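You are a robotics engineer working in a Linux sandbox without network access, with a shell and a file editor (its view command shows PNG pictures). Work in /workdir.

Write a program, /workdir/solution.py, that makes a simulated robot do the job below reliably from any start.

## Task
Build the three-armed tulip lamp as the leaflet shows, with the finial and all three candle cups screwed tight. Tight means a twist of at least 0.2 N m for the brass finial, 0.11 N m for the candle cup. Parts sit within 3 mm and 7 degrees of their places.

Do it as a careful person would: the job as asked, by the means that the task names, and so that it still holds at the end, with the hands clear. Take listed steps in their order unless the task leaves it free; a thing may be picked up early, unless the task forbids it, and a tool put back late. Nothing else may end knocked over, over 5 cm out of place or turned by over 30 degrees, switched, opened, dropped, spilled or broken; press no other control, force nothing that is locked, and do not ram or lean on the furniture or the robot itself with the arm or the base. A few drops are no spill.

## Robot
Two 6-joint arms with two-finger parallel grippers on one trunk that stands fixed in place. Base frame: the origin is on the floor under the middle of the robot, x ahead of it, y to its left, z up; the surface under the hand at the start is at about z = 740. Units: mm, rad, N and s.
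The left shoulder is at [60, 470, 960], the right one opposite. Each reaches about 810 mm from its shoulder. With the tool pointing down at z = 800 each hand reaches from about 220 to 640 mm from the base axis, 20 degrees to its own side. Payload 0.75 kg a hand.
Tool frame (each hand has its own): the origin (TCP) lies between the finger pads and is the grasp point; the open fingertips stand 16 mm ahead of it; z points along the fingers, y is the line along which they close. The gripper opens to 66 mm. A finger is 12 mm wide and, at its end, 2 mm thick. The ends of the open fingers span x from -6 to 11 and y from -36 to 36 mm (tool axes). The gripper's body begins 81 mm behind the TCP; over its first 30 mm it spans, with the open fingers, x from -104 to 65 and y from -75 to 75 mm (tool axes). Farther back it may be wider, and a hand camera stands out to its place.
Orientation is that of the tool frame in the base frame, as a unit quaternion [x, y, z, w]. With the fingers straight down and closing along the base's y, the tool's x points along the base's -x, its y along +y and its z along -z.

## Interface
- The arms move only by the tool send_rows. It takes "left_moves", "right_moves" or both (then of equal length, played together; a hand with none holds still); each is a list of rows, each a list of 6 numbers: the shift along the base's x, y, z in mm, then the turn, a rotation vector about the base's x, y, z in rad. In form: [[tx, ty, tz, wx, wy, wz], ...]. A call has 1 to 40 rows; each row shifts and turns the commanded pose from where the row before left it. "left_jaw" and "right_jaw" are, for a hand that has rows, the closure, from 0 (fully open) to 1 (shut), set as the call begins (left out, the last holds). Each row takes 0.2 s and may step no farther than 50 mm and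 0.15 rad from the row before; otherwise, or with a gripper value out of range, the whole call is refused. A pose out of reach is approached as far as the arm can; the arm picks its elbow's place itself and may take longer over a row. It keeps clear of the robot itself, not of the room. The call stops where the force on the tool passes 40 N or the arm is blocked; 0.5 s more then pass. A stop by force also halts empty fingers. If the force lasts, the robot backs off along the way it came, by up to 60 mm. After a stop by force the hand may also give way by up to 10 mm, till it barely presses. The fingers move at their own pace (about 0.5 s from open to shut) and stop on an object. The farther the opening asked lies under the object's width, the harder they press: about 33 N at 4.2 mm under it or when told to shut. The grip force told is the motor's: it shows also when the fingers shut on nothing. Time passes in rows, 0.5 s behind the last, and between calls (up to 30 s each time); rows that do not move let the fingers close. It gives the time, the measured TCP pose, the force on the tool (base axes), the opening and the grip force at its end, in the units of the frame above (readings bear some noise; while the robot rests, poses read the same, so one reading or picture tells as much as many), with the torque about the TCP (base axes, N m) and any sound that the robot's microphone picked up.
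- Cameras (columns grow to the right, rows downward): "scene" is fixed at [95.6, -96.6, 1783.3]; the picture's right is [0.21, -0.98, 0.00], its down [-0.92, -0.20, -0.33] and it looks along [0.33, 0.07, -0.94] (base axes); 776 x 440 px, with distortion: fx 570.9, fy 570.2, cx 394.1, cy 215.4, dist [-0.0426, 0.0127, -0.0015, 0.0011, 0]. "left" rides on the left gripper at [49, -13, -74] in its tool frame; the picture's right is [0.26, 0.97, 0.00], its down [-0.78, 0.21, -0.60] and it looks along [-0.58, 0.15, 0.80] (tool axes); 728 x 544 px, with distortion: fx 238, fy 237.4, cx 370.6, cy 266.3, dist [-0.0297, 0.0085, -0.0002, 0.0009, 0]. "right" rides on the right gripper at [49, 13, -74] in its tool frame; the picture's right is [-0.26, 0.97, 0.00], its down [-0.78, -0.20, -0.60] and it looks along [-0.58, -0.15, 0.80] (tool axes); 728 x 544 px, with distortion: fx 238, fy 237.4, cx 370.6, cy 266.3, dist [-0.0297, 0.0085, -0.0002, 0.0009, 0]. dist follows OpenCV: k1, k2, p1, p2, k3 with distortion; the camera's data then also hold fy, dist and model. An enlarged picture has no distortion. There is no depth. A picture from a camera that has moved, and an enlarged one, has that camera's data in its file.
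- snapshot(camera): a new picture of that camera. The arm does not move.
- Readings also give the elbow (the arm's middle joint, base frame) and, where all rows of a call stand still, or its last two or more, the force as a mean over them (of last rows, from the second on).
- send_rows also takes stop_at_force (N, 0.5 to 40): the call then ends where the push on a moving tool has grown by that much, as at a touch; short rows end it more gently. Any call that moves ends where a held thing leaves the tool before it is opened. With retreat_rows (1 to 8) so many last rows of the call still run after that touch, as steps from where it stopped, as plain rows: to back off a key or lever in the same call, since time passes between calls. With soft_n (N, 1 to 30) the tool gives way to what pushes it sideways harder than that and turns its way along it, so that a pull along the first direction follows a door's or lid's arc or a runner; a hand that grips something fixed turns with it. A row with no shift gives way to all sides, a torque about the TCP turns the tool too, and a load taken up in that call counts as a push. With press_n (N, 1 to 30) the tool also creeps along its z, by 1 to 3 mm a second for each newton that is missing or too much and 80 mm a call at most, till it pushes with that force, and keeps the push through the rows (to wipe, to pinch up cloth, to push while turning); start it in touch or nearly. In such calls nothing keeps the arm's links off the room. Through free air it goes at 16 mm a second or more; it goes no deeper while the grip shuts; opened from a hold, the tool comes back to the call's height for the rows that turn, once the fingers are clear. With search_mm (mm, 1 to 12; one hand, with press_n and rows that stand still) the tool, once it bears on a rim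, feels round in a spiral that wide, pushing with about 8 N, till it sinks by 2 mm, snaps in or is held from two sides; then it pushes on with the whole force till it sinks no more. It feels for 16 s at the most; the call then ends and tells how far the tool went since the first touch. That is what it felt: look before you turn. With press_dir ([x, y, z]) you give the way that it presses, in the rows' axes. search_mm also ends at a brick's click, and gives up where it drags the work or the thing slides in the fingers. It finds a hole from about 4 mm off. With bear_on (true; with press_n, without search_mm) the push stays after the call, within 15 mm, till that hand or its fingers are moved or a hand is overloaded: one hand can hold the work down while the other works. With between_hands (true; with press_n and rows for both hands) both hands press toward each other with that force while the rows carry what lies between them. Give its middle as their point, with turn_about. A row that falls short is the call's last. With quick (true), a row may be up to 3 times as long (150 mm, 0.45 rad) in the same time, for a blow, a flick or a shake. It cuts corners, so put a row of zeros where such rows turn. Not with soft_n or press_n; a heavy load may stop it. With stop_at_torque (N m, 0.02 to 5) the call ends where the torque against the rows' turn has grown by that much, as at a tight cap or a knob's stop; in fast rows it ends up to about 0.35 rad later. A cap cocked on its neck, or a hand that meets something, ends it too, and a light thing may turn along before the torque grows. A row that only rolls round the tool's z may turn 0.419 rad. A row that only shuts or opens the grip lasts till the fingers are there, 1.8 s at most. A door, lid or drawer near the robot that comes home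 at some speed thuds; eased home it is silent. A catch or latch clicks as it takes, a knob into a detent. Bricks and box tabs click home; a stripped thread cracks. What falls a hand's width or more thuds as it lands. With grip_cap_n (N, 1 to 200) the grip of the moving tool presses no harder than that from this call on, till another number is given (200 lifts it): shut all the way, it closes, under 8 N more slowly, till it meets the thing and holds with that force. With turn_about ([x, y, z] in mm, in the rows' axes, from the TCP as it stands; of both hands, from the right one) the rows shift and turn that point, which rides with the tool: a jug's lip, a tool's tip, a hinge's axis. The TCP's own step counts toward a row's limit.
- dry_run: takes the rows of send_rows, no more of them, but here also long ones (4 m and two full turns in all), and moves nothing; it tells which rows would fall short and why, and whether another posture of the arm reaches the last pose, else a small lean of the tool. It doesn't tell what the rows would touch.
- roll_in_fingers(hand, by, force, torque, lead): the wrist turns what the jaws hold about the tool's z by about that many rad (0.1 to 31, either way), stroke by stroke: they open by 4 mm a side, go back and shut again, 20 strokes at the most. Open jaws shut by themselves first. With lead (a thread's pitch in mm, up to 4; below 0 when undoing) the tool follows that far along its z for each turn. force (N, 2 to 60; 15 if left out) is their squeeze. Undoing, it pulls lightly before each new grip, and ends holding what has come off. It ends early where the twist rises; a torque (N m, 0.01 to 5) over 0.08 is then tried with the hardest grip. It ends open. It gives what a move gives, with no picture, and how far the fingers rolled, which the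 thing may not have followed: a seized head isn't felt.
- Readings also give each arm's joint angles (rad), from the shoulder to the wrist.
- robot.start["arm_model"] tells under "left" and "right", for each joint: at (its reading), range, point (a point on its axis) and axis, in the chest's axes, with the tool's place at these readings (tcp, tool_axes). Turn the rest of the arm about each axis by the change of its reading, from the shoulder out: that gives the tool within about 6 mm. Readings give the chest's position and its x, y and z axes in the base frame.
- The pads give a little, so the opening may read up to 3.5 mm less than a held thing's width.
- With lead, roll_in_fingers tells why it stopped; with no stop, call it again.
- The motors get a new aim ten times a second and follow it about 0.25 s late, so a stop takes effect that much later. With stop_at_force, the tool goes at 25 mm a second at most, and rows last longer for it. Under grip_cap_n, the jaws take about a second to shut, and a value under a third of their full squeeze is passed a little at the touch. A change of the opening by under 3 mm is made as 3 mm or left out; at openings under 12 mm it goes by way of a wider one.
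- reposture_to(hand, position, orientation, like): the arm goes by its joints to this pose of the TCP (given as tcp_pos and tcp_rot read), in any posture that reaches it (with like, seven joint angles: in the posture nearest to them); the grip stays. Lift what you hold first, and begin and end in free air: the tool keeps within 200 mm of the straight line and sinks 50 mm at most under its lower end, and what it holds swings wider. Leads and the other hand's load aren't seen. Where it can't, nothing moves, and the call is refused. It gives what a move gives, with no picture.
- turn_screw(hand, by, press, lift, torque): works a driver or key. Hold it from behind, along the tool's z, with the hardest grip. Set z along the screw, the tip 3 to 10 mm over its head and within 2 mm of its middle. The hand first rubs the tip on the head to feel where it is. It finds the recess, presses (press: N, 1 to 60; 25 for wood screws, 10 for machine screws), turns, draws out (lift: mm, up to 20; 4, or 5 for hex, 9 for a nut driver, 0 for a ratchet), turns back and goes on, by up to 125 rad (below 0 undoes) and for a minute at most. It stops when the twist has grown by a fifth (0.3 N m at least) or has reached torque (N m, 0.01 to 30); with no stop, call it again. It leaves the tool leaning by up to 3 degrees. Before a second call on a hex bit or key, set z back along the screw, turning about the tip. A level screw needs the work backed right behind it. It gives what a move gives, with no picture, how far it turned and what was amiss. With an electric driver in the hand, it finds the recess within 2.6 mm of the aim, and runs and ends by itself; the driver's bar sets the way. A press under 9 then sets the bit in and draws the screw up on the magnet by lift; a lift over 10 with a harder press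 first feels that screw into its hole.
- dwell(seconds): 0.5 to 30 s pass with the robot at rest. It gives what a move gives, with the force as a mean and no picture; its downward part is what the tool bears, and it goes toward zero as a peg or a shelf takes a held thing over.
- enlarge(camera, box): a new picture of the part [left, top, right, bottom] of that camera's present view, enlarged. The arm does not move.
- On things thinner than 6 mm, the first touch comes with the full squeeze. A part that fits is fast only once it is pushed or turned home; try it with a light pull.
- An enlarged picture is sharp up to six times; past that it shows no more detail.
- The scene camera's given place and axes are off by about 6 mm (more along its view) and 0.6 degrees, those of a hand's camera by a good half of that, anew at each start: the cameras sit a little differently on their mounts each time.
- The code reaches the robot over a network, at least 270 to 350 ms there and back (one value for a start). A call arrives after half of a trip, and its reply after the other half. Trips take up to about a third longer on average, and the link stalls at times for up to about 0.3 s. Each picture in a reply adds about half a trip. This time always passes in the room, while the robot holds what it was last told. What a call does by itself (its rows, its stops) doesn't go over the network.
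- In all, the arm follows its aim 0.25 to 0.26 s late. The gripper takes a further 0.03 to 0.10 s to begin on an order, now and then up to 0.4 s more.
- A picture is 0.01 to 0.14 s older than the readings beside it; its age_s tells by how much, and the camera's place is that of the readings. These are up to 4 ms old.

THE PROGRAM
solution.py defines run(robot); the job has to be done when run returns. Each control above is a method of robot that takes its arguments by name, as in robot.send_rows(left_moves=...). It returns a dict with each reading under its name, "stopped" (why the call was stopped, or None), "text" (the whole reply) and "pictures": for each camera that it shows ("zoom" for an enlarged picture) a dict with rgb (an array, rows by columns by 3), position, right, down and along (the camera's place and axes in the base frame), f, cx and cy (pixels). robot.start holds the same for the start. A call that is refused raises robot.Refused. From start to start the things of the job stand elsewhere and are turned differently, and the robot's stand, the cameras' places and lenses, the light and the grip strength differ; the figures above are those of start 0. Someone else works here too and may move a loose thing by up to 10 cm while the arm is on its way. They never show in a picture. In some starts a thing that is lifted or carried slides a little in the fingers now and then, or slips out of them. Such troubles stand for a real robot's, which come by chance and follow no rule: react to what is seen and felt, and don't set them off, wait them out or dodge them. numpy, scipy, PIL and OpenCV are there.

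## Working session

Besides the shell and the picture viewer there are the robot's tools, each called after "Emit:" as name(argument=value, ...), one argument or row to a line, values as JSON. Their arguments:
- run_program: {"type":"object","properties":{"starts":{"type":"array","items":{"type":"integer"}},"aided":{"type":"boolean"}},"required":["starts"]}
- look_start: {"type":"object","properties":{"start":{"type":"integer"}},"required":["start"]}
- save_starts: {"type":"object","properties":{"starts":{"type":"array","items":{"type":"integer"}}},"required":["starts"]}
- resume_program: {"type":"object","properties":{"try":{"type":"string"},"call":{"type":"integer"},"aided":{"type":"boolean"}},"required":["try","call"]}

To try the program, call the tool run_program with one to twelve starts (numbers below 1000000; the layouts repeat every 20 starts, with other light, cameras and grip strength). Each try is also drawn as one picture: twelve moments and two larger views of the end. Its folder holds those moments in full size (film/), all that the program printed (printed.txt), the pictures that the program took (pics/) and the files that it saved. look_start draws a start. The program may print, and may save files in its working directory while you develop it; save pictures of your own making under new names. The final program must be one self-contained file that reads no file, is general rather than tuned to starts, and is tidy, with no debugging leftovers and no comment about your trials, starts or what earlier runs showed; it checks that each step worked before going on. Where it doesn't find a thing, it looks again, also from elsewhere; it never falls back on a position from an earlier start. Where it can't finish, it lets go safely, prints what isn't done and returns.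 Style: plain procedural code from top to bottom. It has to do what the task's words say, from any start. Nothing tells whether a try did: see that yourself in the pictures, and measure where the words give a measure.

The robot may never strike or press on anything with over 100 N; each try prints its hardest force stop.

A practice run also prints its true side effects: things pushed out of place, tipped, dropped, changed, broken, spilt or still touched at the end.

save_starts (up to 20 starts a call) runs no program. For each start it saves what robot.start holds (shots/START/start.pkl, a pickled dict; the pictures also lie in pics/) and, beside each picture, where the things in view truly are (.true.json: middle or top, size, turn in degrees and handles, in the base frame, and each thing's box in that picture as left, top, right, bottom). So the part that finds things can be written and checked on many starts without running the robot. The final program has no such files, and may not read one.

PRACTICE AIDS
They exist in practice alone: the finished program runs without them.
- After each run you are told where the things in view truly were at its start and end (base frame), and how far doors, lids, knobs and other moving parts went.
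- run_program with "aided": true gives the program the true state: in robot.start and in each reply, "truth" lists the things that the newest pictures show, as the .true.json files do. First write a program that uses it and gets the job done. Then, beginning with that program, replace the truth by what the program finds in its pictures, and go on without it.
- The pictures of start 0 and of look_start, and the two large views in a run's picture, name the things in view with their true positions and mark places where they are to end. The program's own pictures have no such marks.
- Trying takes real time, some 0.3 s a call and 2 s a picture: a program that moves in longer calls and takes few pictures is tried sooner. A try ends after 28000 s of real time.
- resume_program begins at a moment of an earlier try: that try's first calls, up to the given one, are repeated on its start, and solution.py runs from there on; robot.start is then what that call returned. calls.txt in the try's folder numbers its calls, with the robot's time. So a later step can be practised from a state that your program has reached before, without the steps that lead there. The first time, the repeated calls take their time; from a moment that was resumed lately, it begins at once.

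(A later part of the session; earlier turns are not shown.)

```bash
cd /workdir && cat src/e_arm.py src/f_see.py
```

```text
# ---------------------------------------------------------------- moving the arms
# Joint vectors q are readings. A hand's error model turns them into the true pose of its tool:
# six joint offsets, a shift of the whole arm, and a small remainder that changes with the posture.

JOINTS = [0, 1, 3, 4, 5, 6]
SCALE = np.array([1, 1, 1, 200, 200, 200.0])


class Trouble(Exception):
    """A step did not work."""


def new_hand(robot, side, slot):
    model, chest = robot.start['arm_model'][side], np.round(robot.start['chest position'])
    rest = pose(model['tcp'] + chest, Rotation.from_matrix(np.transpose(model['tool_axes'])).as_matrix())
    picture = robot.start['pictures'][side]
    gains = colour_balance(picture['rgb'])
    view = view_of(picture, gains)
    told_mount = inv(rest) @ view['told']
    hand = dict(robot=robot, side=side, slot=slot, rest=rest, at=np.array(model['at'])[JOINTS],
                points=np.array(model['point'])[JOINTS] + chest, axes=unit(np.array(model['axis'])[JOINTS]),
                limits=np.array(model['range'])[JOINTS], error=np.zeros(15), command=rest, way=np.zeros(6),
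                friction=np.ones(6), lag_doubt=np.tile(np.diag([0.003 ** 2, 0.2 ** 2]), (6, 1, 1)),
                gains=gains, lens={key: view[key] for key in ('f', 'centre', 'size')},
                told_mount=told_mount, mount=told_mount, held=None)
    take_reading(hand, robot.start)
    hand['seen_at'] = hand['q']
    return hand


def forward(hand, q):
    """The tool's pose at these joint angles, and its step for each joint."""
    R, p, axes, points = np.eye(3), np.zeros(3), [], []
    for axis, point, angle in zip(hand['axes'], hand['points'], q - hand['at']):
        axes.append(R @ axis)
        points.append(R @ point + p)
        R = R @ turn(axis * angle)
        p = points[-1] - R @ point
    T = pose(p, R) @ hand['rest']
    return T, np.vstack([np.cross(axes, T[:3, 3] - points).T, np.transpose(axes)])


def inverse(hand, T, q):
    """The joint angles near q that come closest to the pose T, and by how much they miss it."""
    for _ in range(25):
        at, J = forward(hand, q)
        miss, J = step_between(at, T) * SCALE, J * SCALE[:, None]
        if np.linalg.norm(miss) < 0.01:
            break
        step = np.linalg.solve(J.T @ J + (1 + 3 * np.linalg.norm(miss)) * np.eye(6), J.T @ miss)
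        q = q + step * min(1, 0.4 / abs(step).max())
    return q, np.linalg.norm(miss)


def tool_pose(hand, q=None):
    T = forward(hand, (hand['q'] if q is None else q) + hand['error'][:6])[0]
    return nudged(pose(hand['error'][6:9]) @ T, hand['error'][9:])


def joints_for(hand, T, near=None):
    """The readings at which the tool truly has the pose T; None if the arm can't go there with ease."""
    offsets, shift, rest = np.split(hand['error'], [6, 9])
    goal = pose(-shift) @ T @ inv(nudged(pose(), rest))
    wrist = carry(goal, (0, 0, -200)) - hand['points'][1]
    if np.linalg.norm(wrist) > 600:
        return None
    if near is None:
        bearing, sense = np.arctan2(wrist[1], wrist[0]), hand['axes'][0, 2]
        near = np.array([sense * bearing, 0.1, 1.3, 0, 1.5, sense * wrap(bearing - yaw_of(T) + np.pi)])
    q, miss = inverse(hand, goal, near + offsets)
    q = q - offsets
    inside = (q > hand['limits'][:, 0] + 0.04).all() and (q < hand['limits'][:, 1] - 0.04).all()
    return q if miss < 0.1 and inside and q[2] > 0.45 and q[4] > 0.25 else None


def take_reading(hand, reply):
    side = hand['side']
    read = pose(reply[side + '_tcp_pos'], Rotation.from_quat(reply[side + '_tcp_rot']).as_matrix())
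    angles = np.array(reply[side + '_joint angles'])[JOINTS]
    at, J = forward(hand, angles)
    weight = np.repeat([1 / 0.1, 1 / 0.0007], 3)
    A, b = np.vstack([J * weight[:, None], np.eye(6) / 0.0006]), np.r_[step_between(at, read) * weight, np.zeros(6)]
    hand['q'] = angles + np.linalg.lstsq(A, b, rcond=None)[0]
    hand['width'] = reply[side + '_grip_width']
    hand['twist'] = -read[:3, 2] @ reply[side + '_wrist_torque']


def sag_and_band(hand, q):
    """A moving joint trails its command by the sag plus or minus the band of its friction."""
    T, J = forward(hand, q)
    arm = (lever(T[:3, 3], carry(T, (0, 0, -150))) @ J)[2, 1] / 500
    return np.array([0, 6.5 + 32 * arm, -6.5, 0, 0, 0]) / 1000, np.array([3, 5.7 + 16 * abs(arm), 6.7, 2.3, 3.3, 3]) / 1000


def lead(hand, q, way):
    sag, band = sag_and_band(hand, q)
    return sag + way * band * hand['friction']


def rows_to(hand, goal):
    """Rows that take the command to the goal; they are rounded as the robot rounds them."""
    step = step_between(hand['command'], goal)
    count = int(max(np.linalg.norm(step[:3]) / 48, np.linalg.norm(step[3:]) / 0.145)) + 1
    row = np.r_[(step[:3] / count).round(1), (step[3:] / count).round(4)]
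    for _ in range(count):
        hand['command'] = moved(hand['command'], row)
    return [row.tolist()] * count


def forget_command(hand):
    """After a stop the command lies wherever the robot left it; it is found again while moving."""
    hand['command'], hand['way'] = forward(hand, hand['q'])[0], np.zeros(6)
    hand['lag_doubt'][:, 0, 0] += 0.02 ** 2


def send(hand, rows, **options):
    """Plays the rows; tells whether they ran to their end."""
    for k in range(0, len(rows), 40):
        reply = hand['robot'].send_rows(**{hand['side'] + '_moves': rows[k:k + 40]}, **options)
        take_reading(hand, reply)
        if reply['stopped']:
            forget_command(hand)
            if hand['held'] and 'left the tool' in reply['stopped']:
                raise Trouble(f"the {hand['held']['kind']} has slipped out of the fingers")
            return False
    return True


def learn_lag(hand, goal, travel):
    """Shares what each joint fell short by between a shift of its command and its friction."""
    band, shift = sag_and_band(hand, goal)[1], np.zeros(6)
    for j in np.flatnonzero(abs(hand['way']) == 1):
        doubt, h = hand['lag_doubt'][j], np.array([1, hand['way'][j] * band[j]])
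        doubt += np.diag([0.0004 ** 2 + min(0.01 * travel, 0.004) ** 2, 0.01 ** 2])
        gain = doubt @ h / (h @ doubt @ h + 0.0005 ** 2)
        shift[j], more = gain * (goal[j] - hand['q'][j])
        hand['friction'][j] = np.clip(hand['friction'][j] + more, 0.3, 2.5)
        doubt -= np.outer(gain, h @ doubt)
    hand['command'] = moved(hand['command'], -forward(hand, goal)[1] @ shift)


def follow(hand, path, free=True, rest=1):
    """Leads the joints along a path of joint vectors, one a row. In free air it learns their lag.
    Friction alone can stop a stretched arm for a moment, so it tries again from where it stands."""
    for _ in range(3):
        rows, before, start = [], hand['q'], hand['q']
        for q in path:
            hand['way'] = np.where(abs(q - before) > 2e-4, np.sign(q - before), hand['way'] if rows else 0)
            rows += rows_to(hand, forward(hand, q + lead(hand, q, hand['way']))[0])
            before = q
        if send(hand, rows + [[0.0] * 6] * rest):
            if free:
                learn_lag(hand, before, abs(before - start).max())
            return
        path = path[np.argmin(np.linalg.norm(np.array(path) - hand['q'], axis=1)):]
        path = [q for a, b in zip([hand['q']] + path, path) for q in ((a + b) / 2, b)]
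    raise Trouble(f"the {hand['side']} hand is blocked")


def straight(hand, q, T, end, pace):
    """Joint vectors from q to end, which is the pose T, along which the tool goes straight by pace mm a row."""
    A = tool_pose(hand, q)
    count = int(1.4 * max(np.linalg.norm(T[:3, 3] - A[:3, 3]) / pace, abs(end - q).max() / (0.005 * pace))) + 1
    path = []
    for t in np.arange(1, count) / count:
        t = t * t * (3 - 2 * t)
        guess = q + t * (end - q)
        at = pose(A[:3, 3] + t * (T[:3, 3] - A[:3, 3]), tool_pose(hand, guess)[:3, :3])
        exact = joints_for(hand, at, guess)
        path.append(guess if exact is None else exact)
    return path + [end]


def miss_of(hand, T, point=(0, 0, 0)):
    """How far a point that rides with the tool is from where it would be at the pose T."""
    return carry(T, point) - carry(tool_pose(hand), point)


def move(hand, T, pace=20.0, free=True):
    """Moves the tool straight to the true pose T nearby; slow moves wait for the arm to come to rest."""
    end = joints_for(hand, T, hand['q'])
    if end is None:
        raise Trouble(f"the {hand['side']} hand can't reach {T[:3, 3].round()}")
    follow(hand, straight(hand, hand['q'], T, end, pace), free, 4 if pace < 6 else 1)


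def close_in(hand, T, within, point=(0, 0, 0)):
    """Comes down to the pose T until a point of the tool ends that near to the line over its place.
    The soft joints are most precise in even steps that all go the same way."""
    for attempt in range(4):
        if attempt:
            move(hand, raised(T, 16), 10)
        for height in (10, 5, 0):
            if -miss_of(hand, T)[2] > height + 2.5:
                move(hand, raised(T, height), 5)
        if np.linalg.norm(miss_of(hand, T, point)[:2]) < within * (1 + 0.25 * attempt):
            return


def roll(hand, angle, rest=1, **options):
    """Turns the tool about its own axis, clockwise from above; tells whether it turned all the way."""
    count = int(abs(angle) / 0.4) + 1
    row = np.r_[0, 0, 0, (hand['command'][:3, 2] * angle / count).round(4)]
    for _ in range(count):
        hand['command'] = moved(hand['command'], row)
    return send(hand, [row.tolist()] * count + [[0.0] * 6] * rest, **options)


def set_jaw(hand, width, squeeze=200):
    send(hand, [[0.0] * 6], grip_cap_n=squeeze, **{hand['side'] + '_jaw': float(np.clip(1 - width / 66, 0, 1))})


# ---------------------------------------------------------------- keeping track of the things
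# One Kalman filter holds the errors of both arms and the poses of all things, so that every
# picture places what it shows and calibrates the arm that took it. A thing is 'loose' on the
# table, 'built' into the lamp, or 'held'; the pose of a held thing is given in the tool's frame.

ARM_SPREAD = np.array([0.012, 0.015, 0.015, 0.05, 0.06, 0.07, 15, 15, 15, 0.8, 0.8, 0.8, 0.003, 0.003, 0.003])
PLATFORM = ((-200, -620, 700), (170, 620, 826))
WORK_AREA = np.array([(180, -760), (760, 520)])


def new_world(robot):
    hands = {side: new_hand(robot, side, slice(15 * i, 15 * i + 15)) for i, side in enumerate(('left', 'right'))}
    doubt = np.diag(np.tile(ARM_SPREAD, 2) ** 2)
    for hand in hands.values():
        G = np.zeros((3, 30))
        G[:, hand['slot']] = error_steps(hand)[:3]
        doubt -= doubt @ G.T @ np.linalg.solve(G @ doubt @ G.T + 6 ** 2 * np.eye(3), G @ doubt)
    return dict(hands=hands, doubt=doubt, things=[], emptied=[])


def error_steps(hand):
    """How each of the arm's errors moves its tool."""
    T, J = forward(hand, hand['q'] + hand['error'][:6])
    return np.hstack([J, np.eye(6)[:, :3], both(T)])


def camera_pose(hand, tool=None):
    return (tool_pose(hand) if tool is None else tool) @ hand['mount']


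def things_of(world, state, kind=None):
    return [thing for thing in world['things'] if thing['state'] == state and kind in (None, thing['kind'])]


def standing(world):
    return [thing for thing in world['things'] if thing['state'] != 'held']


def cloud_of(thing):
    return carry(thing['pose'], PARTS[thing['kind']]['cloud'])


def middle_of(thing):
    return carry(thing['pose'], PARTS[thing['kind']]['middle'])


def enter(world, kind, state, T, spread, base=None):
    """Adds a thing that is known to within spread, either by itself or on a base that it moves with."""
    doubt, n = world['doubt'], len(world['doubt'])
    G = np.zeros((6, n))
    if base is not None:
        G[:, base['slot']] = lever(base['pose'][:3, 3], T[:3, 3])
    world['doubt'] = np.block([[doubt, doubt @ G.T], [G @ doubt, G @ doubt @ G.T + np.diag(np.square(spread))]])
    thing = dict(kind=kind, state=state, pose=T, slot=slice(n, n + 6))
    world['things'].append(thing)
    return thing


def forget(world, thing):
    world['things'] = [other for other in world['things'] if other is not thing]
    gone = thing['slot']
    world['doubt'] = np.delete(np.delete(world['doubt'], gone, 0), gone, 1)
    for other in world['things']:
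        if other['slot'].start > gone.start:
            other['slot'] = slice(other['slot'].start - 6, other['slot'].stop - 6)


def loosen(world, things, spread, about):
    """These things may have shifted and turned together about a point, by about spread."""
    G = np.zeros((len(world['doubt']), 6))
    for thing in things:
        G[thing['slot']] = lever(about, thing['pose'][:3, 3])
    world['doubt'] = world['doubt'] + G @ np.diag(np.square(spread)) @ G.T


def racks(world):
    """The corners of the racks' blocks, each with the pose that it stands in."""
    stands = world['emptied'] + [thing for thing in things_of(world, 'loose') if thing['kind'] in RACKS]
    return [(P, thing['pose']) for thing in stands for P in RACKS[thing['kind']][1]]


def scenery(world, hand, tool=None, without=None):
    """Everything that may hide a thing from this hand's camera, in that camera's frame."""
    back, to_tool = inv(camera_pose(hand, tool)), inv(hand['mount'])
    items = finger_items(hand['width'], to_tool)
    items += [(hull(P), 'wood', back @ T) for P, T in racks(world) + [(corners(*PLATFORM), pose())]]
    placed = [(thing, back @ thing['pose']) for thing in standing(world)]
    if hand['held']:
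        placed.append((hand['held'], to_tool @ hand['held']['pose']))
    return items + [(s, m, T) for thing, T in placed if thing is not without for s, m, _ in PARTS[thing['kind']]['items']]


def photograph(world, hand, points=None, margin=10.0):
    """A new view: the whole picture, or enlarged around these points of the room."""
    robot, side = hand['robot'], hand['side']
    if points is None:
        picture = robot.snapshot(camera=side)['pictures'][side]
    else:
        lens, C = hand['lens'], carry(inv(camera_pose(hand)), points)
        uv = np.clip(project(lens, C), 0, lens['size'])
        scale = lens['f'] / max(np.median(C[:, 2]), 40)
        part_of = np.clip(((np.ptp(uv, axis=0) + 2 * margin * scale) / lens['size']).max(), max(0.2, scale / 7), 0.9)
        size = np.rint(part_of * lens['size'])
        corner = np.clip(np.rint((uv.min(0) + uv.max(0) - size) / 2), 0, lens['size'] - size)
        picture = robot.enlarge(camera=side, box=[int(v) for v in np.r_[corner, corner + size]])['pictures']['zoom']
    view = view_of(picture, hand['gains'])
    hand['q'] = inverse(hand, view['told'] @ inv(hand['told_mount']), hand['q'])[0]
    keep = np.exp(-np.linalg.norm((hand['q'] - hand['seen_at']) * (1, 1, 1, 0.5, 0.5, 0.3)))
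    hand['seen_at'] = hand['q']
    rest = slice(hand['slot'].start + 9, hand['slot'].stop)
    hand['error'][9:] *= keep
    world['doubt'][rest] *= keep
    world['doubt'][:, rest] *= keep
    world['doubt'][rest, rest] += (1 - keep ** 2) * np.diag(ARM_SPREAD[9:] ** 2)
    return view


def find_mount(hand, views):
    """The camera's true place on the gripper, from where it sees the fingers."""
    told, doubt = inv(hand['told_mount']), np.diag(np.square([3, 3, 4.5, 0.007, 0.007, 0.007]))
    results = [refine(view, finger_items(hand['width']), told, (), told, doubt, (16, 12, 8, 6, 4, 2, 1.3, 1)) for view in views]
    hand['mount'] = inv(max(results, key=lambda result: result['share'])['pose'])


def fit_noise(view, T, part):
    """What a fit of a part at the pose T is off by even in a perfect picture."""
    at = carry(T, part['middle'])
    along, distance = unit(at) @ T[:3, :3], np.linalg.norm(at)
    pixel = distance / view['f']
    blur = 0.06 + 0.3 * pixel
    noise = np.diag(np.square([blur] * 3 + [0.005 + 0.7 * blur / part['radius']] * 3))
    noise[:3, :3] += np.outer(along, along) * (distance * (0.002 + (0.02 + 0.9 * pixel) / part['radius'])) ** 2
    return lever(part['middle'], np.zeros(3)) @ noise @ lever(part['middle'], np.zeros(3)).T


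def match(world, hand, view, thing):
    """Fits a thing near where it is expected in the view."""
    part, T = PARTS[thing['kind']], thing['pose']
    expected = inv(hand['mount'] if thing['state'] == 'held' else camera_pose(hand)) @ T
    G = np.zeros((6, len(world['doubt'])))
    G[:, thing['slot']] = np.eye(6)
    if thing['state'] != 'held':
        G[:, hand['slot']] = -lever(tool_pose(hand)[:3, 3], T[:3, 3]) @ error_steps(hand)
    G = both(T).T @ G
    doubt = G @ world['doubt'] @ G.T + fit_noise(view, expected, part)
    result = best_fit(view, part['items'], part['middle'], expected, doubt, scenery(world, hand, without=thing))
    return dict(result, G=G, doubt=doubt)


def learn(world, result):
    hold = np.linalg.inv(result['doubt'])
    spread = world['doubt'] @ result['G'].T
    change = spread @ hold @ result['step']
    world['doubt'] -= spread @ (hold - hold @ np.linalg.solve(result['information'] + hold, hold)) @ spread.T
    world['doubt'] = (world['doubt'] + world['doubt'].T) / 2
    for hand in world['hands'].values():
        hand['error'] += change[hand['slot']]
    for thing in world['things']:
        thing['pose'] = moved(thing['pose'], change[thing['slot']])


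def observe(world, hand, view, thing, least=0.4):
    """Looks for a thing where it is expected and learns from it; tells whether it is there."""
    result = match(world, hand, view, thing)
    found = result['count'] >= 30 and result['share'] >= least and result['surprise'] < 6
    if found:
        learn(world, result)
    return found


def observe_moved(world, hand, view, thing, along, spread, about, least=0.35):
    """Like observe, for a thing that has most likely stayed put but may have moved by spread, along with others."""
    before, still = world['doubt'], match(world, hand, view, thing)
    loosen(world, along, spread, about)
    result = match(world, hand, view, thing)
    if result['share'] < still['share'] + 0.04 and still['surprise'] < 3.5:
        world['doubt'], result = before, still
    if result['count'] < 30 or result['share'] < least or result['surprise'] > 6:
        world['doubt'] = before
        return False
    learn(world, result)
    return True


def visible(world, hand, view, thing, tool=None):
    """The share of a thing's outline that is neither hidden nor outside the picture."""
    items, T = PARTS[thing['kind']]['items'], inv(camera_pose(hand, tool)) @ thing['pose']
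    if carry(T, PARTS[thing['kind']]['middle'])[2] < 40:
        return 0.0
    seen = sum(len(X) for _, X, _, _ in drawn(view, items, T, scenery(world, hand, tool, thing)))
    return seen and seen / sum(len(X) for _, X, _, _ in drawn(dict(view, f=1.0, centre=view['size'] / 2), items, T))


def review(world, hand, view):
    """Checks the things nearby against a whole picture, and forgets loose ones that are gone."""
    eye = camera_pose(hand)[:3, 3]
    for thing in sorted(standing(world), key=lambda thing: np.linalg.norm(middle_of(thing) - eye)):
        if np.linalg.norm(middle_of(thing) - eye) < 380 and visible(world, hand, view, thing) > 0.7:
            if not observe(world, hand, view, thing, 0.3) and thing['state'] == 'loose':
                forget(world, thing)


def missing(world, kind):
    return PARTS[kind]['count'] - sum(thing['kind'] == kind for thing in world['things'])


def standing_spread(kind):
    give = 0.02 if kind in RACKS else 0.002
    return 20, 20, 0.5 if kind in RACKS else 0.1, give, give, 0.2 if PARTS[kind]['period'] else 0.001


def guesses(world, hand, view, kind, way):
    """Poses of a part of this kind near where a line of sight points, each after its score."""
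    part, camera, others = PARTS[kind], camera_pose(hand), scenery(world, hand)
    z = RACKS[kind][0] if kind in RACKS else TABLE
    way = camera[:3, :3] @ way
    distance = (z + part['middle'][2] - camera[2, 3]) / min(way[2], -0.01)
    at = camera[:3, 3] + distance * way
    if way[2] > -0.55 or distance > 420 or (at[:2] < WORK_AREA[0]).any() or (at[:2] > WORK_AREA[1]).any():
        return []
    out = []
    for yaw in np.arange(0, part['period'] or 0.1, deg(15)):
        T = inv(camera) @ upright(*at, yaw) @ pose(-part['middle'])
        for score, T in slide(view, part['items'], T, others, (12 + part['radius']) * view['f'] / distance):
            middle = carry(camera @ T, part['middle']) - camera[:3, 3]
            middle = camera[:3, 3] + middle * (at[2] - camera[2, 3]) / middle[2]
            out.append((score, kind, upright(*middle, yaw) @ pose(-part['middle'])))
    return sorted(out, key=lambda guess: -guess[0])[:2]


def confirm(world, hand, view, candidates):
    """Tries candidates against an enlarged picture and takes the best for a new thing if it fits well."""
    plausible = []
    for _, kind, T in candidates:
        thing = enter(world, kind, 'loose', T, standing_spread(kind))
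        result = match(world, hand, view, thing)
        if result['share'] > 0.3 and visible(world, hand, view, thing) > 0.6:
            if PARTS[kind]['period']:
                thing['pose'] = T @ upright(0, 0, 0, result['step'][5])
            plausible.append(thing)
        forget(world, thing)
    if not plausible:
        return
    close, best = photograph(world, hand, np.vstack([cloud_of(thing) for thing in plausible]), 20), (0.43, None)
    for guess in plausible:
        thing = enter(world, guess['kind'], 'loose', guess['pose'], standing_spread(guess['kind']))
        result = match(world, hand, close, thing)
        forget(world, thing)
        if result['surprise'] < 5 and result['share'] > best[0] and vacant(world, guess['kind'], camera_pose(hand) @ result['pose']):
            best = result['share'], thing, result
    if best[1]:
        enter(world, best[1]['kind'], 'loose', best[1]['pose'], standing_spread(best[1]['kind']))
        learn(world, best[2])


def search(world, hand, view, kinds):
    """Looks in a whole picture for missing parts, wherever their colour shows and no known thing explains it."""
    for material in dict.fromkeys(PARTS[kind]['material'] for kind in kinds if missing(world, kind)):
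        like = cv2.GaussianBlur(likeness(view, material), (0, 0), 4)
        seeds = np.argwhere((like == ndimage.maximum_filter(like, 25)) & (like > 0.4))
        mass = cv2.GaussianBlur(like, (0, 0), 15)
        used, tried = [], []
        for seed in seeds[np.argsort(-mass[tuple(seeds.T)])]:
            way = unit(ray(view, seed[::-1]))
            if any(np.linalg.norm(seed - other) < 14 for other in used):
                continue
            used.append(seed)
            if blocked(np.zeros((1, 3)), way[None], solids_of(scenery(world, hand)), 5, 600, 0)[0]:
                continue
            candidates = [guess for kind in kinds if PARTS[kind]['material'] == material and missing(world, kind)
                          for guess in guesses(world, hand, view, kind, way) if guess[0] > 0.4 and vacant(world, *guess[1:])]
            candidates = [(score, kind, T) for score, kind, T in sorted(candidates, key=lambda guess: -guess[0])[:3]
                          if not any(kind == k and np.linalg.norm(difference(T, at) * SCALE / (1, 1, 1, 1, 1, 4)) < 8 for _, k, at in tried)]
            tried += candidates
            confirm(world, hand, view, candidates)


def vacant(world, kind, T):
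    middle = carry(T, PARTS[kind]['middle'])
    return all(np.linalg.norm(cloud_of(thing) - middle, axis=1).min() > 14 and
               np.linalg.norm((middle_of(thing) - middle)[:2]) > 22 for thing in standing(world))
```

```bash
cd /workdir && cat src/g_plan.py src/z_dev.py
```

```text
# ---------------------------------------------------------------- planning moves

def box_cloud(lo, hi, gap):
    axes = [np.linspace(a, b, int((b - a) / gap) + 2) for a, b in zip(lo, hi)]
    return np.stack(np.meshgrid(*axes), -1).reshape(-1, 3)


def obstacles(world, without=()):
    """Points on everything that the hand must keep clear of: things, racks, the leaflet and the robot's platform."""
    clouds = [cloud_of(thing) for thing in standing(world) if not any(thing is other for other in without)]
    clouds += [carry(T, box_cloud(P.min(0), P.max(0), 9)) for P, T in racks(world)]
    (_, y0, _), (x1, y1, z1) = PLATFORM
    clouds += [box_cloud((x1 - 90, y0, z1), (x1, y1, z1), 12), box_cloud((x1, y0, TABLE), (x1, y1, z1), 12)]
    candles = [thing['pose'][:3, 3] for thing in world['emptied'] + things_of(world, 'loose') if thing['kind'] == 'candle']
    if candles:
        x, y, _ = np.median(candles, 0)
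        board = box_cloud((x + 65, y - 230, TABLE), (x + 65, y + 200, TABLE + 340), 14)
        clouds.append(board + np.outer(board[:, 2] - TABLE, (0.38, 0, 0)))
    return np.vstack(clouds)


def clearance(hulls, T, points):
    """The gap between the gripper at the pose T and the nearest of the points, up to 40 mm."""
    X, gap = carry(inv(T), points), 40.0
    X = X[np.linalg.norm(X, axis=1) < 260]
    for P, planes in hulls:
        near = X[((X > P.min(0) - gap) & (X < P.max(0) + gap)).all(1)]
        if len(near):
            gap = min(gap, (near @ planes[:, :3].T + planes[:, 3]).max(1).min())
    return gap


def lowest(hulls, T):
    return min(carry(T, P)[:, 2].min() for P, _ in hulls)


def moving_hulls(hand):
    hulls = gripper_hulls(hand['width'])
    if hand['held']:
        P = cloud_of(hand['held'])
        hulls.append((P, ConvexHull(P).equations))
    return hulls


def awkwardness(hand, T, rise, hulls, points, wrist=None):
    """How unwelcome it is to bring the tool down by rise to the pose T; infinite if that can't be done."""
    gap = min(clearance(hulls, raised(T, h), points) for h in np.linspace(0, rise, 4))
    low = joints_for(hand, T) if gap > 1.5 and lowest(hulls, T) > TABLE + 1.5 else None
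    high = None if low is None else joints_for(hand, raised(T, rise), low)
    if high is None:
        return np.inf
    stretch = max(0.95 - min(low[2], high[2]), 0)
    strain = max(abs(low[5]) - 2.5, 0) + max(low[4] - 2.0, 0) + max(0.7 - high[4], 0)
    return 40 / (gap + 2) + 20 * stretch ** 2 + 4 * strain + 0.5 * abs(low[3]) + (0.1 * abs(low[5]) if wrist is None else abs(low[5] - wrist))


def holding(kind, yaw, tilt):
    """The tool's pose in the frame of a part that it holds."""
    R = pointing_down(yaw, tilt)
    return pose(PARTS[kind]['grip'] - R @ PARTS[kind]['pad'], R)


def opening_for(kind):
    return min(66.0, PARTS[kind]['width'] + 20)


def release_for(kind):
    return min(66.0, PARTS[kind]['width'] + 11)


def spins(kind):
    """The turns about its axis that leave a part as it was."""
    return np.arange(0, 2 * np.pi - 0.01, PARTS[kind]['period'] or deg(15))


def grips_for(world, hand, thing, goal=None, rise=0.0):
    """The ways to hold a thing in which it can be picked up and lowered by rise to the goal, best first."""
    kind, points, out = thing['kind'], obstacles(world, [thing]), []
    wide, narrow = gripper_hulls(opening_for(kind)), gripper_hulls(release_for(kind))
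    for tilt in PARTS[kind]['tilts']:
        for facing in (0, np.pi) if PARTS[kind]['period'] else (0,):
            extra = 5 * abs(tilt) + 0.5 * facing
            if out and extra > min(cost for cost, _ in out):
                continue
            grips = [upright(0, 0, 0, spin) @ holding(kind, facing, tilt) for spin in spins(kind)]
            if goal is not None:
                extra += min(awkwardness(hand, goal @ G, rise, narrow, points) for G in grips)
            out += [(awkwardness(hand, thing['pose'] @ G, 60, wide, points) + extra, G) for G in grips]
    return [G for cost, G in sorted(out, key=lambda option: option[0]) if np.isfinite(cost)]


def best_spin(world, hand, goal, rise):
    """The turn about its axis in which the held part is best lowered to the goal; a screw with the wrist wound back."""
    kind, back = hand['held']['kind'], inv(hand['held']['pose'])
    points, hulls = obstacles(world), gripper_hulls(release_for(kind))
    wrist = -2.4 if PARTS[kind]['thread'] else None
    costs = [awkwardness(hand, goal @ upright(0, 0, 0, spin) @ back, rise, hulls, points, wrist) for spin in spins(kind)]
    if not np.isfinite(min(costs)):
        raise Trouble(f'the {kind} is held so that it cannot be put in its place')
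    return upright(0, 0, 0, spins(kind)[np.argmin(costs)])


def within_reach(hand, T, near):
    """The pose T and its joints, drawn toward the shoulder as far as needed to reach it."""
    outward = unit((T[:3, 3] - hand['points'][1]) * (1, 1, 0))
    for shift in (0, -15, 15, -30, 30, -50, 50, -80, -120):
        at = pose(shift * outward) @ T
        q = joints_for(hand, at, near)
        if q is not None:
            return at, q
    return None, None


def travel(world, hand, T):
    """Takes the tool to the pose T: up, across and down, as low as is clear of everything."""
    start, end = tool_pose(hand), joints_for(hand, T)
    if end is None:
        raise Trouble(f"the {hand['side']} hand can't reach {T[:3, 3].round()}")
    points, hulls = obstacles(world), moving_hulls(hand)
    wanted = min(14, clearance(hulls, start, points) - 1, clearance(hulls, T, points) - 1)
    level = max(start[2, 3], T[2, 3])
    if np.linalg.norm(T[:3, 3] - start[:3, 3]) > 90:
        level = max(level, *(TABLE + 115 + at[2, 3] - lowest(hulls, at) for at in (start, T)))
    best, pace = (-np.inf, None), 18.0 if hand['held'] else 25.0
    for z in np.arange(level, max(level + 1, 1130), 18):
        up, over = within_reach(hand, raised(start, z - start[2, 3]), hand['q']), within_reach(hand, raised(T, z - T[2, 3]), end)
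        if up[1] is None or over[1] is None:
            continue
        path = [hand['q']]
        for at, q in (up, over, (T, end)):
            if abs(q - path[-1]).max() > 0.003:
                path += straight(hand, path[-1], at, q, pace)
        gap = min(clearance(hulls, tool_pose(hand, q), points) for q in path + [(a + b) / 2 for a, b in zip(path, path[1:])])
        best = max(best, (gap, path[1:] or [end]), key=lambda option: option[0])
        if gap >= wanted:
            break
    if best[0] < min(wanted, 3):
        raise Trouble(f"the {hand['side']} hand finds no clear way to {T[:3, 3].round()}")
    follow(hand, best[1])


def vantage(world, hand, T, targets):
    """A pose near T, and no lower, from which the camera sees the targets well."""
    points, hulls = obstacles(world), moving_hulls(hand)
    ahead, aside = unit(-T[:3, 0] * (1, 1, 0)), unit(T[:3, 1] * (1, 1, 0))
    options = []
    for rise in (0, 20, 45):
        for shift in (0 * ahead, 20 * ahead, 40 * ahead, 60 * ahead, 25 * aside, -25 * aside):
            at = pose(shift + rise * UP) @ T
            if clearance(hulls, at, points) > 5 and joints_for(hand, at) is not None:
                seen = np.mean([visible(world, hand, hand['lens'], thing, at) for thing in targets])
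                options.append((seen - 0.004 * np.linalg.norm(shift) - 0.004 * rise, at))
    return max(options, key=lambda option: option[0])[1] if options else T


def park(world, hand):
    T = pose((310, 410 * np.sign(hand['points'][1, 1]), 1000), pointing_down(0))
    if np.linalg.norm(miss_of(hand, T)) > 30:
        travel(world, hand, T)


def take_turn(world, side):
    """Parks the other hand and gives this one."""
    for hand in world['hands'].values():
        if hand['side'] != side:
            park(world, hand)
    return world['hands'][side]


# ================================================================ development only
import pickle as _pk, time as _tm, os as _os, traceback as _tb
_D = dict(n=0, t=0.0, shots=0, log=None, sheet=[])
def _p(*a):
    if _D['log'] is None: _D['log'] = open('dev.txt', 'w')
    print('[%d %.0fs]' % (_D['n'], _D['t']), *a, file=_D['log'], flush=True)
def _f(v, n=1): return '(' + ' '.join('%.*f' % (n, x) for x in np.ravel(v)) + ')'
def _s(v): return _f(v[:3], 2) + _f(np.array(v[3:]) * 1000, 0)
def _truth(truth):
    known = _D.setdefault('truth', [])
    for t in truth:
        same = [k for k in known if k['name'] == t['name'] and not k.get('used')]
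        k = min(same, key=lambda k: np.linalg.norm(np.subtract(k['centre'], t['centre'])), default=None)
        if k is None or np.linalg.norm(np.subtract(k['centre'], t['centre'])) > 2.5 or abs(k['tilt'] - t['tilt']) > 2 or ('foot' in t['name'] and abs(k['yaw'] - t['yaw']) > 1.5):
            if k is not None or _D['n'] > 60: _p('      TRUTH', t['name'], _f(t['centre'], 0), 'yaw', t['yaw'], 'tilt', t['tilt'])
            if k is not None and ('foot' in t['name'] or np.linalg.norm(np.subtract(k['centre'], t['centre'])) < 40): known.remove(k)
            known.append(dict(t))
class _Log:
    def __init__(s, robot):
        s._r = robot; s.start = robot.start; s.Refused = robot.Refused; s.f = open('log.pkl', 'wb')
    def __getattr__(s, name):
        fn = getattr(s._r, name)
        def call(**kw):
            _D['n'] += 1
            r = fn(**kw); _D['t'] = r.get('t', _D['t'])
            if name in ('snapshot', 'enlarge'): _D['pics'] = _D.get('pics', 0) + 1
            _pk.dump((_D['n'], name, kw, {k: v for k, v in r.items() if k != 'pictures'}), s.f); s.f.flush()
            if r.get('truth'): _truth(r['truth'])
            odd = [k for k in r if ' ' in k and 'allow a turn' not in k and 'joint' not in k and 'chest' not in k and 'mean force' not in k and 'stops so far' not in k]
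            if (odd and name != 'enlarge') or r.get('stopped'): _p('REPLY', name, r.get('stopped'), {k: r[k] for k in odd})
            return r
        return call
def _overlay(view, items, T, others, label):
    im = np.clip(view['image'][..., ::-1], 0, 255).astype(np.uint8)
    d = drawn(view, items, T, others)
    _D['shots'] += 1
    if not d: return
    uv = np.vstack([project(view, carry(T, X)) for _, X, _, _ in d])
    lo = np.maximum(uv.min(0) - 20, 0).astype(int); hi = np.minimum(uv.max(0) + 20, view['size']).astype(int)
    k = 400 / (hi - lo).max(); im = cv2.resize(im[lo[1]:hi[1], lo[0]:hi[0]], None, fx=k, fy=k, interpolation=cv2.INTER_CUBIC)
    for m, X, N, outer in d:
        uv = project(view, carry(T, X)); o, s = edges_across(view, m, uv, unit((N @ T[:3, :3].T)[:, :2]), outer, 3)
        for p, g in zip(uv, (s * np.exp(-0.5 * (o / 1.2) ** 2)).max(1)):
            cv2.circle(im, tuple(int(x) for x in np.rint(((p - lo + 0.5) * k - 0.5) * 16)), 15, (255, 0, 0) if g > 0.2 else (0, 0, 255), -1, cv2.LINE_AA, 4)
    out = np.zeros((400, 400, 3), np.uint8); im = im[::-1, ::-1][:400, :400]; out[:im.shape[0], :im.shape[1]] = im
    cv2.putText(out, label, (2, 13), 0, 0.45, (0, 255, 255), 1)
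    _os.makedirs('fits', exist_ok=True)
    cv2.imwrite('fits/%04d_%s.jpg' % (_D['shots'], '_'.join(label.split()[:2])), out)
_view_of = view_of
def view_of(picture, gains):
    return dict(_view_of(picture, gains), index=_D.get('pics', 0), gains=gains)
_scenery = scenery
def scenery(world, hand, tool=None, without=None):
    _D['scene'] = (dict(things=[t for t in world['things'] if t is not without], emptied=world['emptied']),
                   dict(hand, robot=None, held=None if hand['held'] is without else hand['held']))
    return _scenery(world, hand, tool, without)
_best_fit = best_fit
def best_fit(view, items, middle, expected, doubt, others):
    r = _best_fit(view, items, middle, expected, doubt, others)
    kind = next((k for k in PARTS if PARTS[k]['items'] is items), '?')
    import sys
    who = sys._getframe(1).f_code.co_name
    if who == 'match': who = sys._getframe(2).f_code.co_name
    if who.startswith('observe'): who = sys._getframe(3).f_code.co_name
    label = '%d %s %s z%.1f sh%.2f n%d su%.1f' % (_D['n'], kind, who, view['f'] / 238, r['share'], r['count'], r['surprise'])
    _p('   fit#%d' % (_D['shots'] + 1), label, _s(r['step']))
    _overlay(view, items, r['pose'], others, label)
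    if 'ff' not in _D: _D['ff'] = open('fits.pkl', 'wb')
    _pk.dump(dict(no=_D['shots'], label=label, kind=kind, who=who, index=view['index'], gains=view['gains'], expected=expected, doubt=doubt, scene=_D['scene'], result=r), _D['ff']); _D['ff'].flush()
    return r
_follow = follow
def follow(hand, path, free=True, rest=1):
    _follow(hand, path, free, rest)
    T = tool_pose(hand, path[-1])
    _p('  move', hand['side'][0], len(path), 'free' if free else 'touch', _f(T[:3, 3]), 'miss', _s(step_between(tool_pose(hand), T)), 'F', _f(hand.get('force', [0]), 0))
_take_reading = take_reading
def take_reading(hand, reply):
    _take_reading(hand, reply); hand['force'] = reply[hand['side'] + '_ft_force']
def report(world):
    for hand in world['hands'].values():
        _p(hand['side'], 'error', _f(hand['error'][:6] * 1000, 0), _f(hand['error'][6:9]), _s(hand['error'][9:]), 'friction', _f(hand['friction'], 2), 'mount', _s(difference(hand['told_mount'], hand['mount'])))
    for t in world['things']:
        _p(t['kind'], t['state'], _f(middle_of(t)), 'z %.1f yaw %.0f lean %.1f' % (t['pose'][2, 3], np.degrees(yaw_of(t['pose'])), np.degrees(lean_of(t['pose']))))
    print('missing', {k: missing(world, k) for k in PARTS if missing(world, k)}, 't', _D['t'], 'calls', _D['n'], 'cpu', round(_tm.process_time()))
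def _save(world, tag):
    w = dict(world, hands={s: dict(h, robot=None) for s, h in world['hands'].items()})
    _pk.dump(w, open('state_%04d_%s.pkl' % (_D['n'], tag), 'wb'))
def _resumed(world): build(world)
_run = run
def run(robot):
    try:
        if robot.start['t'] > 1:
            import base64
            _D['n'], world = _pk.loads(base64.b64decode(_RESUME)); r = _Log(robot)
            for h in world['hands'].values(): h['robot'] = r
            try: _resumed(world)
            finally: report(world)
        else:
            _run(_Log(robot))
    except Exception:
        _p(_tb.format_exc()); print(_tb.format_exc()[-700:])
```

```bash
cd /workdir && cat src/h_job.py
```

```text
# ---------------------------------------------------------------- looking round

# Where the hands look from: x, y (mirrored for the left hand), z, azimuth and tilt in degrees.
LOOKOUTS = [(360, -200, 960, 50, 0), (300, -330, 960, 0, 0), (480, -260, 990, 0, -10), (480, -460, 990, -20, -10),
            (300, -400, 960, 110, -10), (330, -480, 960, -40, 0), (330, -100, 960, 60, -10), (470, -150, 990, 20, -10),
            (280, -230, 960, -60, 0), (560, -350, 990, 20, 0)]


def lookout(world, hand, k):
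    x, y, z, yaw, tilt = LOOKOUTS[k]
    mirror = -np.sign(hand['points'][1, 1])
    T = pose((x, mirror * y, z), pointing_down(deg(mirror * yaw), deg(tilt)))
    if np.linalg.norm(miss_of(hand, T)) > 15:
        travel(world, hand, within_reach(hand, T, None)[0])
    return photograph(world, hand)


def survey(world, side, kinds, least=0):
    """Looks round until no part of these kinds is missing."""
    hand = take_turn(world, side)
    for k in range(len(LOOKOUTS)):
        if k >= least and not any(missing(world, kind) for kind in kinds):
            break
        view = lookout(world, hand, k)
        review(world, hand, view)
        search(world, hand, view, kinds)


# ---------------------------------------------------------------- picking up and putting down

def held_cloud(hand):
    return carry(tool_pose(hand), cloud_of(hand['held']))


def check_grip(world, hand, view):
    """Finds how the held part lies in the fingers now."""
    held = hand['held']
    part = PARTS[held['kind']]
    loosen(world, [held], (0.1, 0.05, 0.2, 0.001, 0.003, 0.001), part['pad'])
    if hand['width'] < part['width'] - 6 or not observe_moved(world, hand, view, held, [held], (2, 0.3, 4, 0.02, 0.1, 0.02), part['pad'], 0.3):
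        raise Trouble(f"the {held['kind']} is not where it should be in the fingers")


def pick_up(world, hand, thing, goal=None, rise=0.0):
    """Grips a loose thing in a way that suits its goal."""
    kind, part = thing['kind'], PARTS[thing['kind']]
    grips = grips_for(world, hand, thing, goal, rise)
    if not grips:
        raise Trouble(f'there is no way to take the {kind}')
    grip = grips[0]
    over = max(part['cloud'][:, 2].max() - lowest(gripper_hulls(66), grip), 0)
    set_jaw(hand, opening_for(kind))
    travel(world, hand, vantage(world, hand, raised(thing['pose'] @ grip, over + 20), [thing]))
    review(world, hand, photograph(world, hand))
    if not any(thing is other for other in world['things']) or not observe(world, hand, photograph(world, hand, cloud_of(thing)), thing, 0.3):
        raise Trouble(f'the {kind} is no longer where it was')
    T = thing['pose'] @ grip
    travel(world, hand, raised(T, over + 8))
    if over > 14:
        move(hand, raised(T, 16), 10)
    close_in(hand, T, 1.0, part['pad'])
    set_jaw(hand, 0, part['squeeze'])
    if kind in RACKS:
        world['emptied'].append(dict(thing))
    in_hand = inv(tool_pose(hand)) @ thing['pose']
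    in_hand[1, 3] -= (inv(tool_pose(hand)) @ T @ np.r_[part['pad'], 1])[1]
    forget(world, thing)
    hand['held'] = enter(world, kind, 'held', in_hand, np.zeros(6))
    loosen(world, [hand['held']], (0.5, 0.25, 0.6, 0.006, 0.008, 0.015), part['pad'])
    check_grip(world, hand, photograph(world, hand, held_cloud(hand)))


def lift(world, hand):
    """Draws the held part up off the table or out of its rack."""
    T = tool_pose(hand)
    for height in (10, 20, 32):
        move(hand, raised(T, height), 6, free=False)
        if -miss_of(hand, T)[2] < height - 12:
            move(hand, T, 6, free=False)
            raise Trouble(f"the {hand['held']['kind']} is stuck")
    check_grip(world, hand, photograph(world, hand, held_cloud(hand)))


def draw_off(hand, thing):
    """Opens the fingers and draws them off a part."""
    set_jaw(hand, release_for(thing['kind']))
    rise = max(cloud_of(thing)[:, 2].max() - lowest(gripper_hulls(66), tool_pose(hand)), 0) + 14
    move(hand, raised(tool_pose(hand), rise), 10)


def let_go(world, hand, state, T, spread, base=None):
    """Lets go of the held part, which is expected to stay at the pose T."""
    held, hand['held'] = hand['held'], None
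    forget(world, held)
    thing = enter(world, held['kind'], state, T, spread, base)
    draw_off(hand, thing)
    return thing


def leave_standing(world, hand, T):
    """Lets go of a part on the table at about the pose T, and looks where it stands."""
    kind = hand['held']['kind']
    thing = let_go(world, hand, 'loose', T, (2.5, 2.5, *standing_spread(kind)[2:]))
    set_jaw(hand, 66)
    travel(world, hand, vantage(world, hand, raised(tool_pose(hand), 15), [thing]))
    if not observe(world, hand, photograph(world, hand, cloud_of(thing)), thing):
        forget(world, thing)
        raise Trouble(f'the {kind} does not stand where it was put')
    return thing


# ---------------------------------------------------------------- building

def lamp_axis(world):
    return things_of(world, 'built', 'foot')[0]['pose'][:3, 3]


def look_at_lamp(world, hand, targets):
    """Takes a close look at these parts of the lamp, which may have been nudged; tells whether the first is seen."""
    lamp = things_of(world, 'built')
    points = np.vstack([cloud_of(thing) for thing in targets])
    points = points[points[:, 2] > points[:, 2].max() - 75]
    view = photograph(world, hand, points)
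    seen = observe_moved(world, hand, view, targets[0], lamp, (2.5, 2.5, 0, 0, 0, 0.04), lamp_axis(world))
    for thing in targets[1:]:
        observe(world, hand, view, thing)
    return seen


def lower(hand, T, start, end):
    """Lowers the tool in short steps from start to end over the pose T; gives the height that it gets to.
    The soft arm presses with some newtons at the most before it counts as held up."""
    for height in np.linspace(start, end, int((start - end) / 6.5) + 2)[1:]:
        move(hand, raised(T, height), 4, free=False)
        reached = -miss_of(hand, T)[2]
        if reached > height + 5:
            break
    return reached


def insert(world, hand, base, seat, targets):
    """Brings the held part into its seat on the base (a screw: onto the start of its thread)."""
    held = hand['held']
    kind, part = held['kind'], PARTS[held['kind']]
    entry = part['entry']
    seat = seat @ best_spin(world, hand, base['pose'] @ seat, entry + 12)
    for attempt in range(6):
        travel(world, hand, vantage(world, hand, raised(base['pose'] @ seat @ inv(held['pose']), entry + 18), targets))
        check_grip(world, hand, photograph(world, hand, held_cloud(hand)))
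        if not look_at_lamp(world, hand, targets):
            continue
        T = base['pose'] @ seat @ inv(held['pose'])
        travel(world, hand, raised(T, entry + 18))
        close_in(hand, raised(T, entry + 2.5), 0.8, carry(held['pose'], (0, 0, part['cloud'][:, 2].min())))
        reached = lower(hand, T, -miss_of(hand, T)[2], part['thread'] - 3.5)
        check_grip(world, hand, photograph(world, hand, held_cloud(hand)))
        off = difference(base['pose'] @ seat, tool_pose(hand) @ held['pose'])
        _p('REACHED', kind, attempt, '%.1f' % reached, _s(off))
        if off[2] < part['thread'] + 1.8 and np.linalg.norm(off[:2]) < 3:
            return seat
        move(hand, raised(T, entry + 12), 8, free=False)
    raise Trouble(f'the {kind} does not go into its place')


def take_again(world, hand, thing, targets, wrist, squeeze):
    """Opens the fingers, winds the wrist back to that angle and grips the screw anew."""
    part = PARTS[thing['kind']]
    set_jaw(hand, release_for(thing['kind']))
    move(hand, raised(tool_pose(hand), 8), 8, free=False)
    roll(hand, wrist - hand['q'][5], 2)
    look_at_lamp(world, hand, targets + [thing])
    T = thing['pose'] @ holding(thing['kind'], yaw_of(inv(thing['pose']) @ tool_pose(hand)) + np.pi, 0)
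    move(hand, raised(T, 4.5), 5)
    move(hand, T, 5)
    set_jaw(hand, 0, squeeze)
    return T


def tighten(hand, T, twist):
    """Turns the gripped screw in small steps while bearing down on it, so that the lamp stays put;
    tells whether it took that twist beyond the wrist's own friction."""
    move(hand, raised(T, -10), 5, free=False)
    start, felt = hand['q'][5], [0.0, 0.0]
    while len(felt) < 40 and np.mean(felt[-2:]) < twist:
        roll(hand, 0.03 if felt[-1] < twist else 0.005, 2)
        felt.append(hand['twist'] - 0.035)
    _p('TIGHTEN', _f(felt, 2), 'turned %.3f' % (hand['q'][5] - start))
    roll(hand, -felt[-1] / 10)
    move(hand, tool_pose(hand), 5, free=False)
    return np.mean(felt[-2:]) >= twist


def screw(world, hand, base, seat, targets):
    """Runs the held part down its thread with a light grip, stroke by stroke, and tightens it."""
    kind, part = hand['held']['kind'], PARTS[hand['held']['kind']]
    set_jaw(hand, 0, 12)
    forget(world, hand['held'])
    hand['held'] = None
    thing = enter(world, kind, 'built', base['pose'] @ seat @ pose(part['thread'] * UP), np.add(PLAY[kind], (0, 0, 0.6, 0, 0, 0)), base)
    for _ in range(16):
        start = hand['q'][5]
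        ran = roll(hand, 2.7 - start, stop_at_torque=0.07)
        thing['pose'] = raised(thing['pose'], -(hand['q'][5] - start) / (2 * np.pi))
        loosen(world, [thing], (0, 0, 0.25, 0, 0, 0), thing['pose'][:3, 3])
        _p('STROKE', kind, ran, '%.2f' % (hand['q'][5] - start), 'twist %.2f' % hand['twist'], _s(difference(base['pose'] @ seat, thing['pose'])))
        if not ran:
            move(hand, tool_pose(hand), 5, free=False)
            if tighten(hand, take_again(world, hand, thing, targets, -1.0, 200), 1.45 * part['tight']):
                return thing
        move(hand, raised(take_again(world, hand, thing, targets, -2.7, 12), -2.5), 5, free=False)
    raise Trouble(f'the {kind} does not get tight')


def mount(world, kind, base, seat, targets):
    """Takes a loose part of this kind and fits it to the lamp."""
    hand = take_turn(world, PARTS[kind]['side'])
    if not things_of(world, 'loose', kind):
        survey(world, hand['side'], [kind])
    thing = min(things_of(world, 'loose', kind), key=lambda thing: np.linalg.norm(middle_of(thing) - lamp_axis(world)))
    pick_up(world, hand, thing, base['pose'] @ seat, PARTS[kind]['entry'] + 12)
    lift(world, hand)
    seat = insert(world, hand, base, seat, targets)
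    _save(world, 'in_' + kind)
    if PARTS[kind]['thread']:
        thing = screw(world, hand, base, seat, targets)
        draw_off(hand, thing)
    else:
        move(hand, tool_pose(hand), 5, free=False)
        thing = let_go(world, hand, 'built', base['pose'] @ seat, PLAY[kind], base)
    loosen(world, things_of(world, 'built'), (0.5, 0.5, 0, 0, 0, 0.008), lamp_axis(world))
    set_jaw(hand, 66)
    travel(world, hand, vantage(world, hand, raised(tool_pose(hand), 5), [thing]))
    review(world, hand, photograph(world, hand))
    seen = look_at_lamp(world, hand, [thing, base])
    _p('BUILT', kind, seen, _s(difference(base['pose'] @ seat, thing['pose'])))
    _save(world, 'done_' + kind)
    return thing


PLAY = {'bead': (0.4, 0.4, 0.2, 0.002, 0.002, 0.001), 'hub': (0.4, 0.4, 0.2, 0.003, 0.003, 0.04), 'finial': (0.2, 0.2, 0.4, 0.002, 0.002, 0.001),
        'arm': (0.7, 0.7, 0.3, 0.02, 0.02, 0.03), 'pan': (0.4, 0.4, 0.3, 0.004, 0.004, 0.001), 'cup': (0.2, 0.2, 0.4, 0.003, 0.003, 0.001),
        'candle': (0.5, 0.5, 1.0, 0.02, 0.02, 0.001), 'shade': (0.8, 0.8, 0.5, 0.01, 0.01, 0.001)}


def choose_site(world):
    """Where the lamp is to stand, and the direction of its first arm, so that both hands reach all its studs."""
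    fixed = np.vstack([cloud_of(thing) for thing in things_of(world, 'loose', 'arm')] + [carry(T, P) for P, T in racks(world)])
    left, right = (world['hands'][side]['points'][1, :2] for side in ('left', 'right'))
    options = []
    for x in (275, 290, 305):
        for y in np.arange(-140, 20, 5):
            if np.linalg.norm(fixed[:, :2] - (x, y), axis=1).min() < 68 + 16:
                continue
            for yaw in deg(np.arange(15, 100, 5)):
                around = yaw + deg([0, 120, 240])
                studs = (x, y) + 95 * np.c_[np.cos(around), np.sin(around)]
                far_left, far_right = (np.linalg.norm(studs - shoulder, axis=1).max() for shoulder in (left, right))
                options.append((far_left + 5 * max(far_right - 560, 0), (x, y, yaw)))
    return min(options)[1]


def move_foot(world, site):
    """Slides the heavy foot over the table, taking some of its weight."""
    hand, foot = take_turn(world, 'right'), things_of(world, 'loose', 'foot')[0]
    goal = upright(site[0], site[1], TABLE)
    pick_up(world, hand, foot, goal, 80)
    T = goal @ best_spin(world, hand, goal, 80) @ inv(hand['held']['pose'])
    move(hand, raised(tool_pose(hand), 7), 4, free=False)
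    move(hand, raised(T, 7), 8, free=False)
    move(hand, T, 4, free=False)
    check_grip(world, hand, photograph(world, hand, held_cloud(hand)))
    x, y, _ = carry(tool_pose(hand) @ hand['held']['pose'], (0, 0, 0))
    foot = leave_standing(world, hand, upright(x, y, TABLE))
    foot['state'] = 'built'
    _save(world, 'done_foot')
    return foot


def build(world):
    site = world.setdefault('site', choose_site(world))
    _p('site', _f(site, 2))
    built = lambda kind: things_of(world, 'built', kind)
    if not built('foot'):
        move_foot(world, site)
    foot = built('foot')[0]
    if not built('bead'):
        mount(world, 'bead', foot, pose((0, 0, 60)), [foot])
    if not built('hub'):
        mount(world, 'hub', foot, upright(0, 0, 88, site[2] - yaw_of(foot['pose'])), [foot] + built('bead'))
    hub = built('hub')[0]
    if not built('finial'):
        mount(world, 'finial', foot, pose((0, 0, 120)), [hub, foot])
    for k in range(len(built('arm')), 3):
        mount(world, 'arm', hub, upright(0, 0, 0, k * deg(120)) @ pose((24, 0, 20)), [hub])
    for arm in built('arm')[len(built('pan')):]:
        mount(world, 'pan', arm, pose((71, 0, 21)), [arm])
    for arm, pan in list(zip(built('arm'), built('pan')))[len(built('cup')):]:
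        mount(world, 'cup', arm, pose((71, 0, 24)), [pan, arm])
    for cup in built('cup')[len(built('candle')):]:
        mount(world, 'candle', cup, pose((0, 0, 16)), [cup])
    for cup, candle in list(zip(built('cup'), built('candle')))[len(built('shade')):]:
        mount(world, 'shade', cup, pose((0, 0, 16)), [cup, candle])


def run(robot):
    world = new_world(robot)
    for side in ('left', 'right'):
        hand = take_turn(world, side)
        find_mount(hand, [lookout(world, hand, k) for k in (1, 0)])
        survey(world, side, [kind for kind in PARTS if PARTS[kind]['side'] == side], 5)
    _save(world, 'survey')
    report(world)
    try:
        build(world)
    finally:
        report(world)
```

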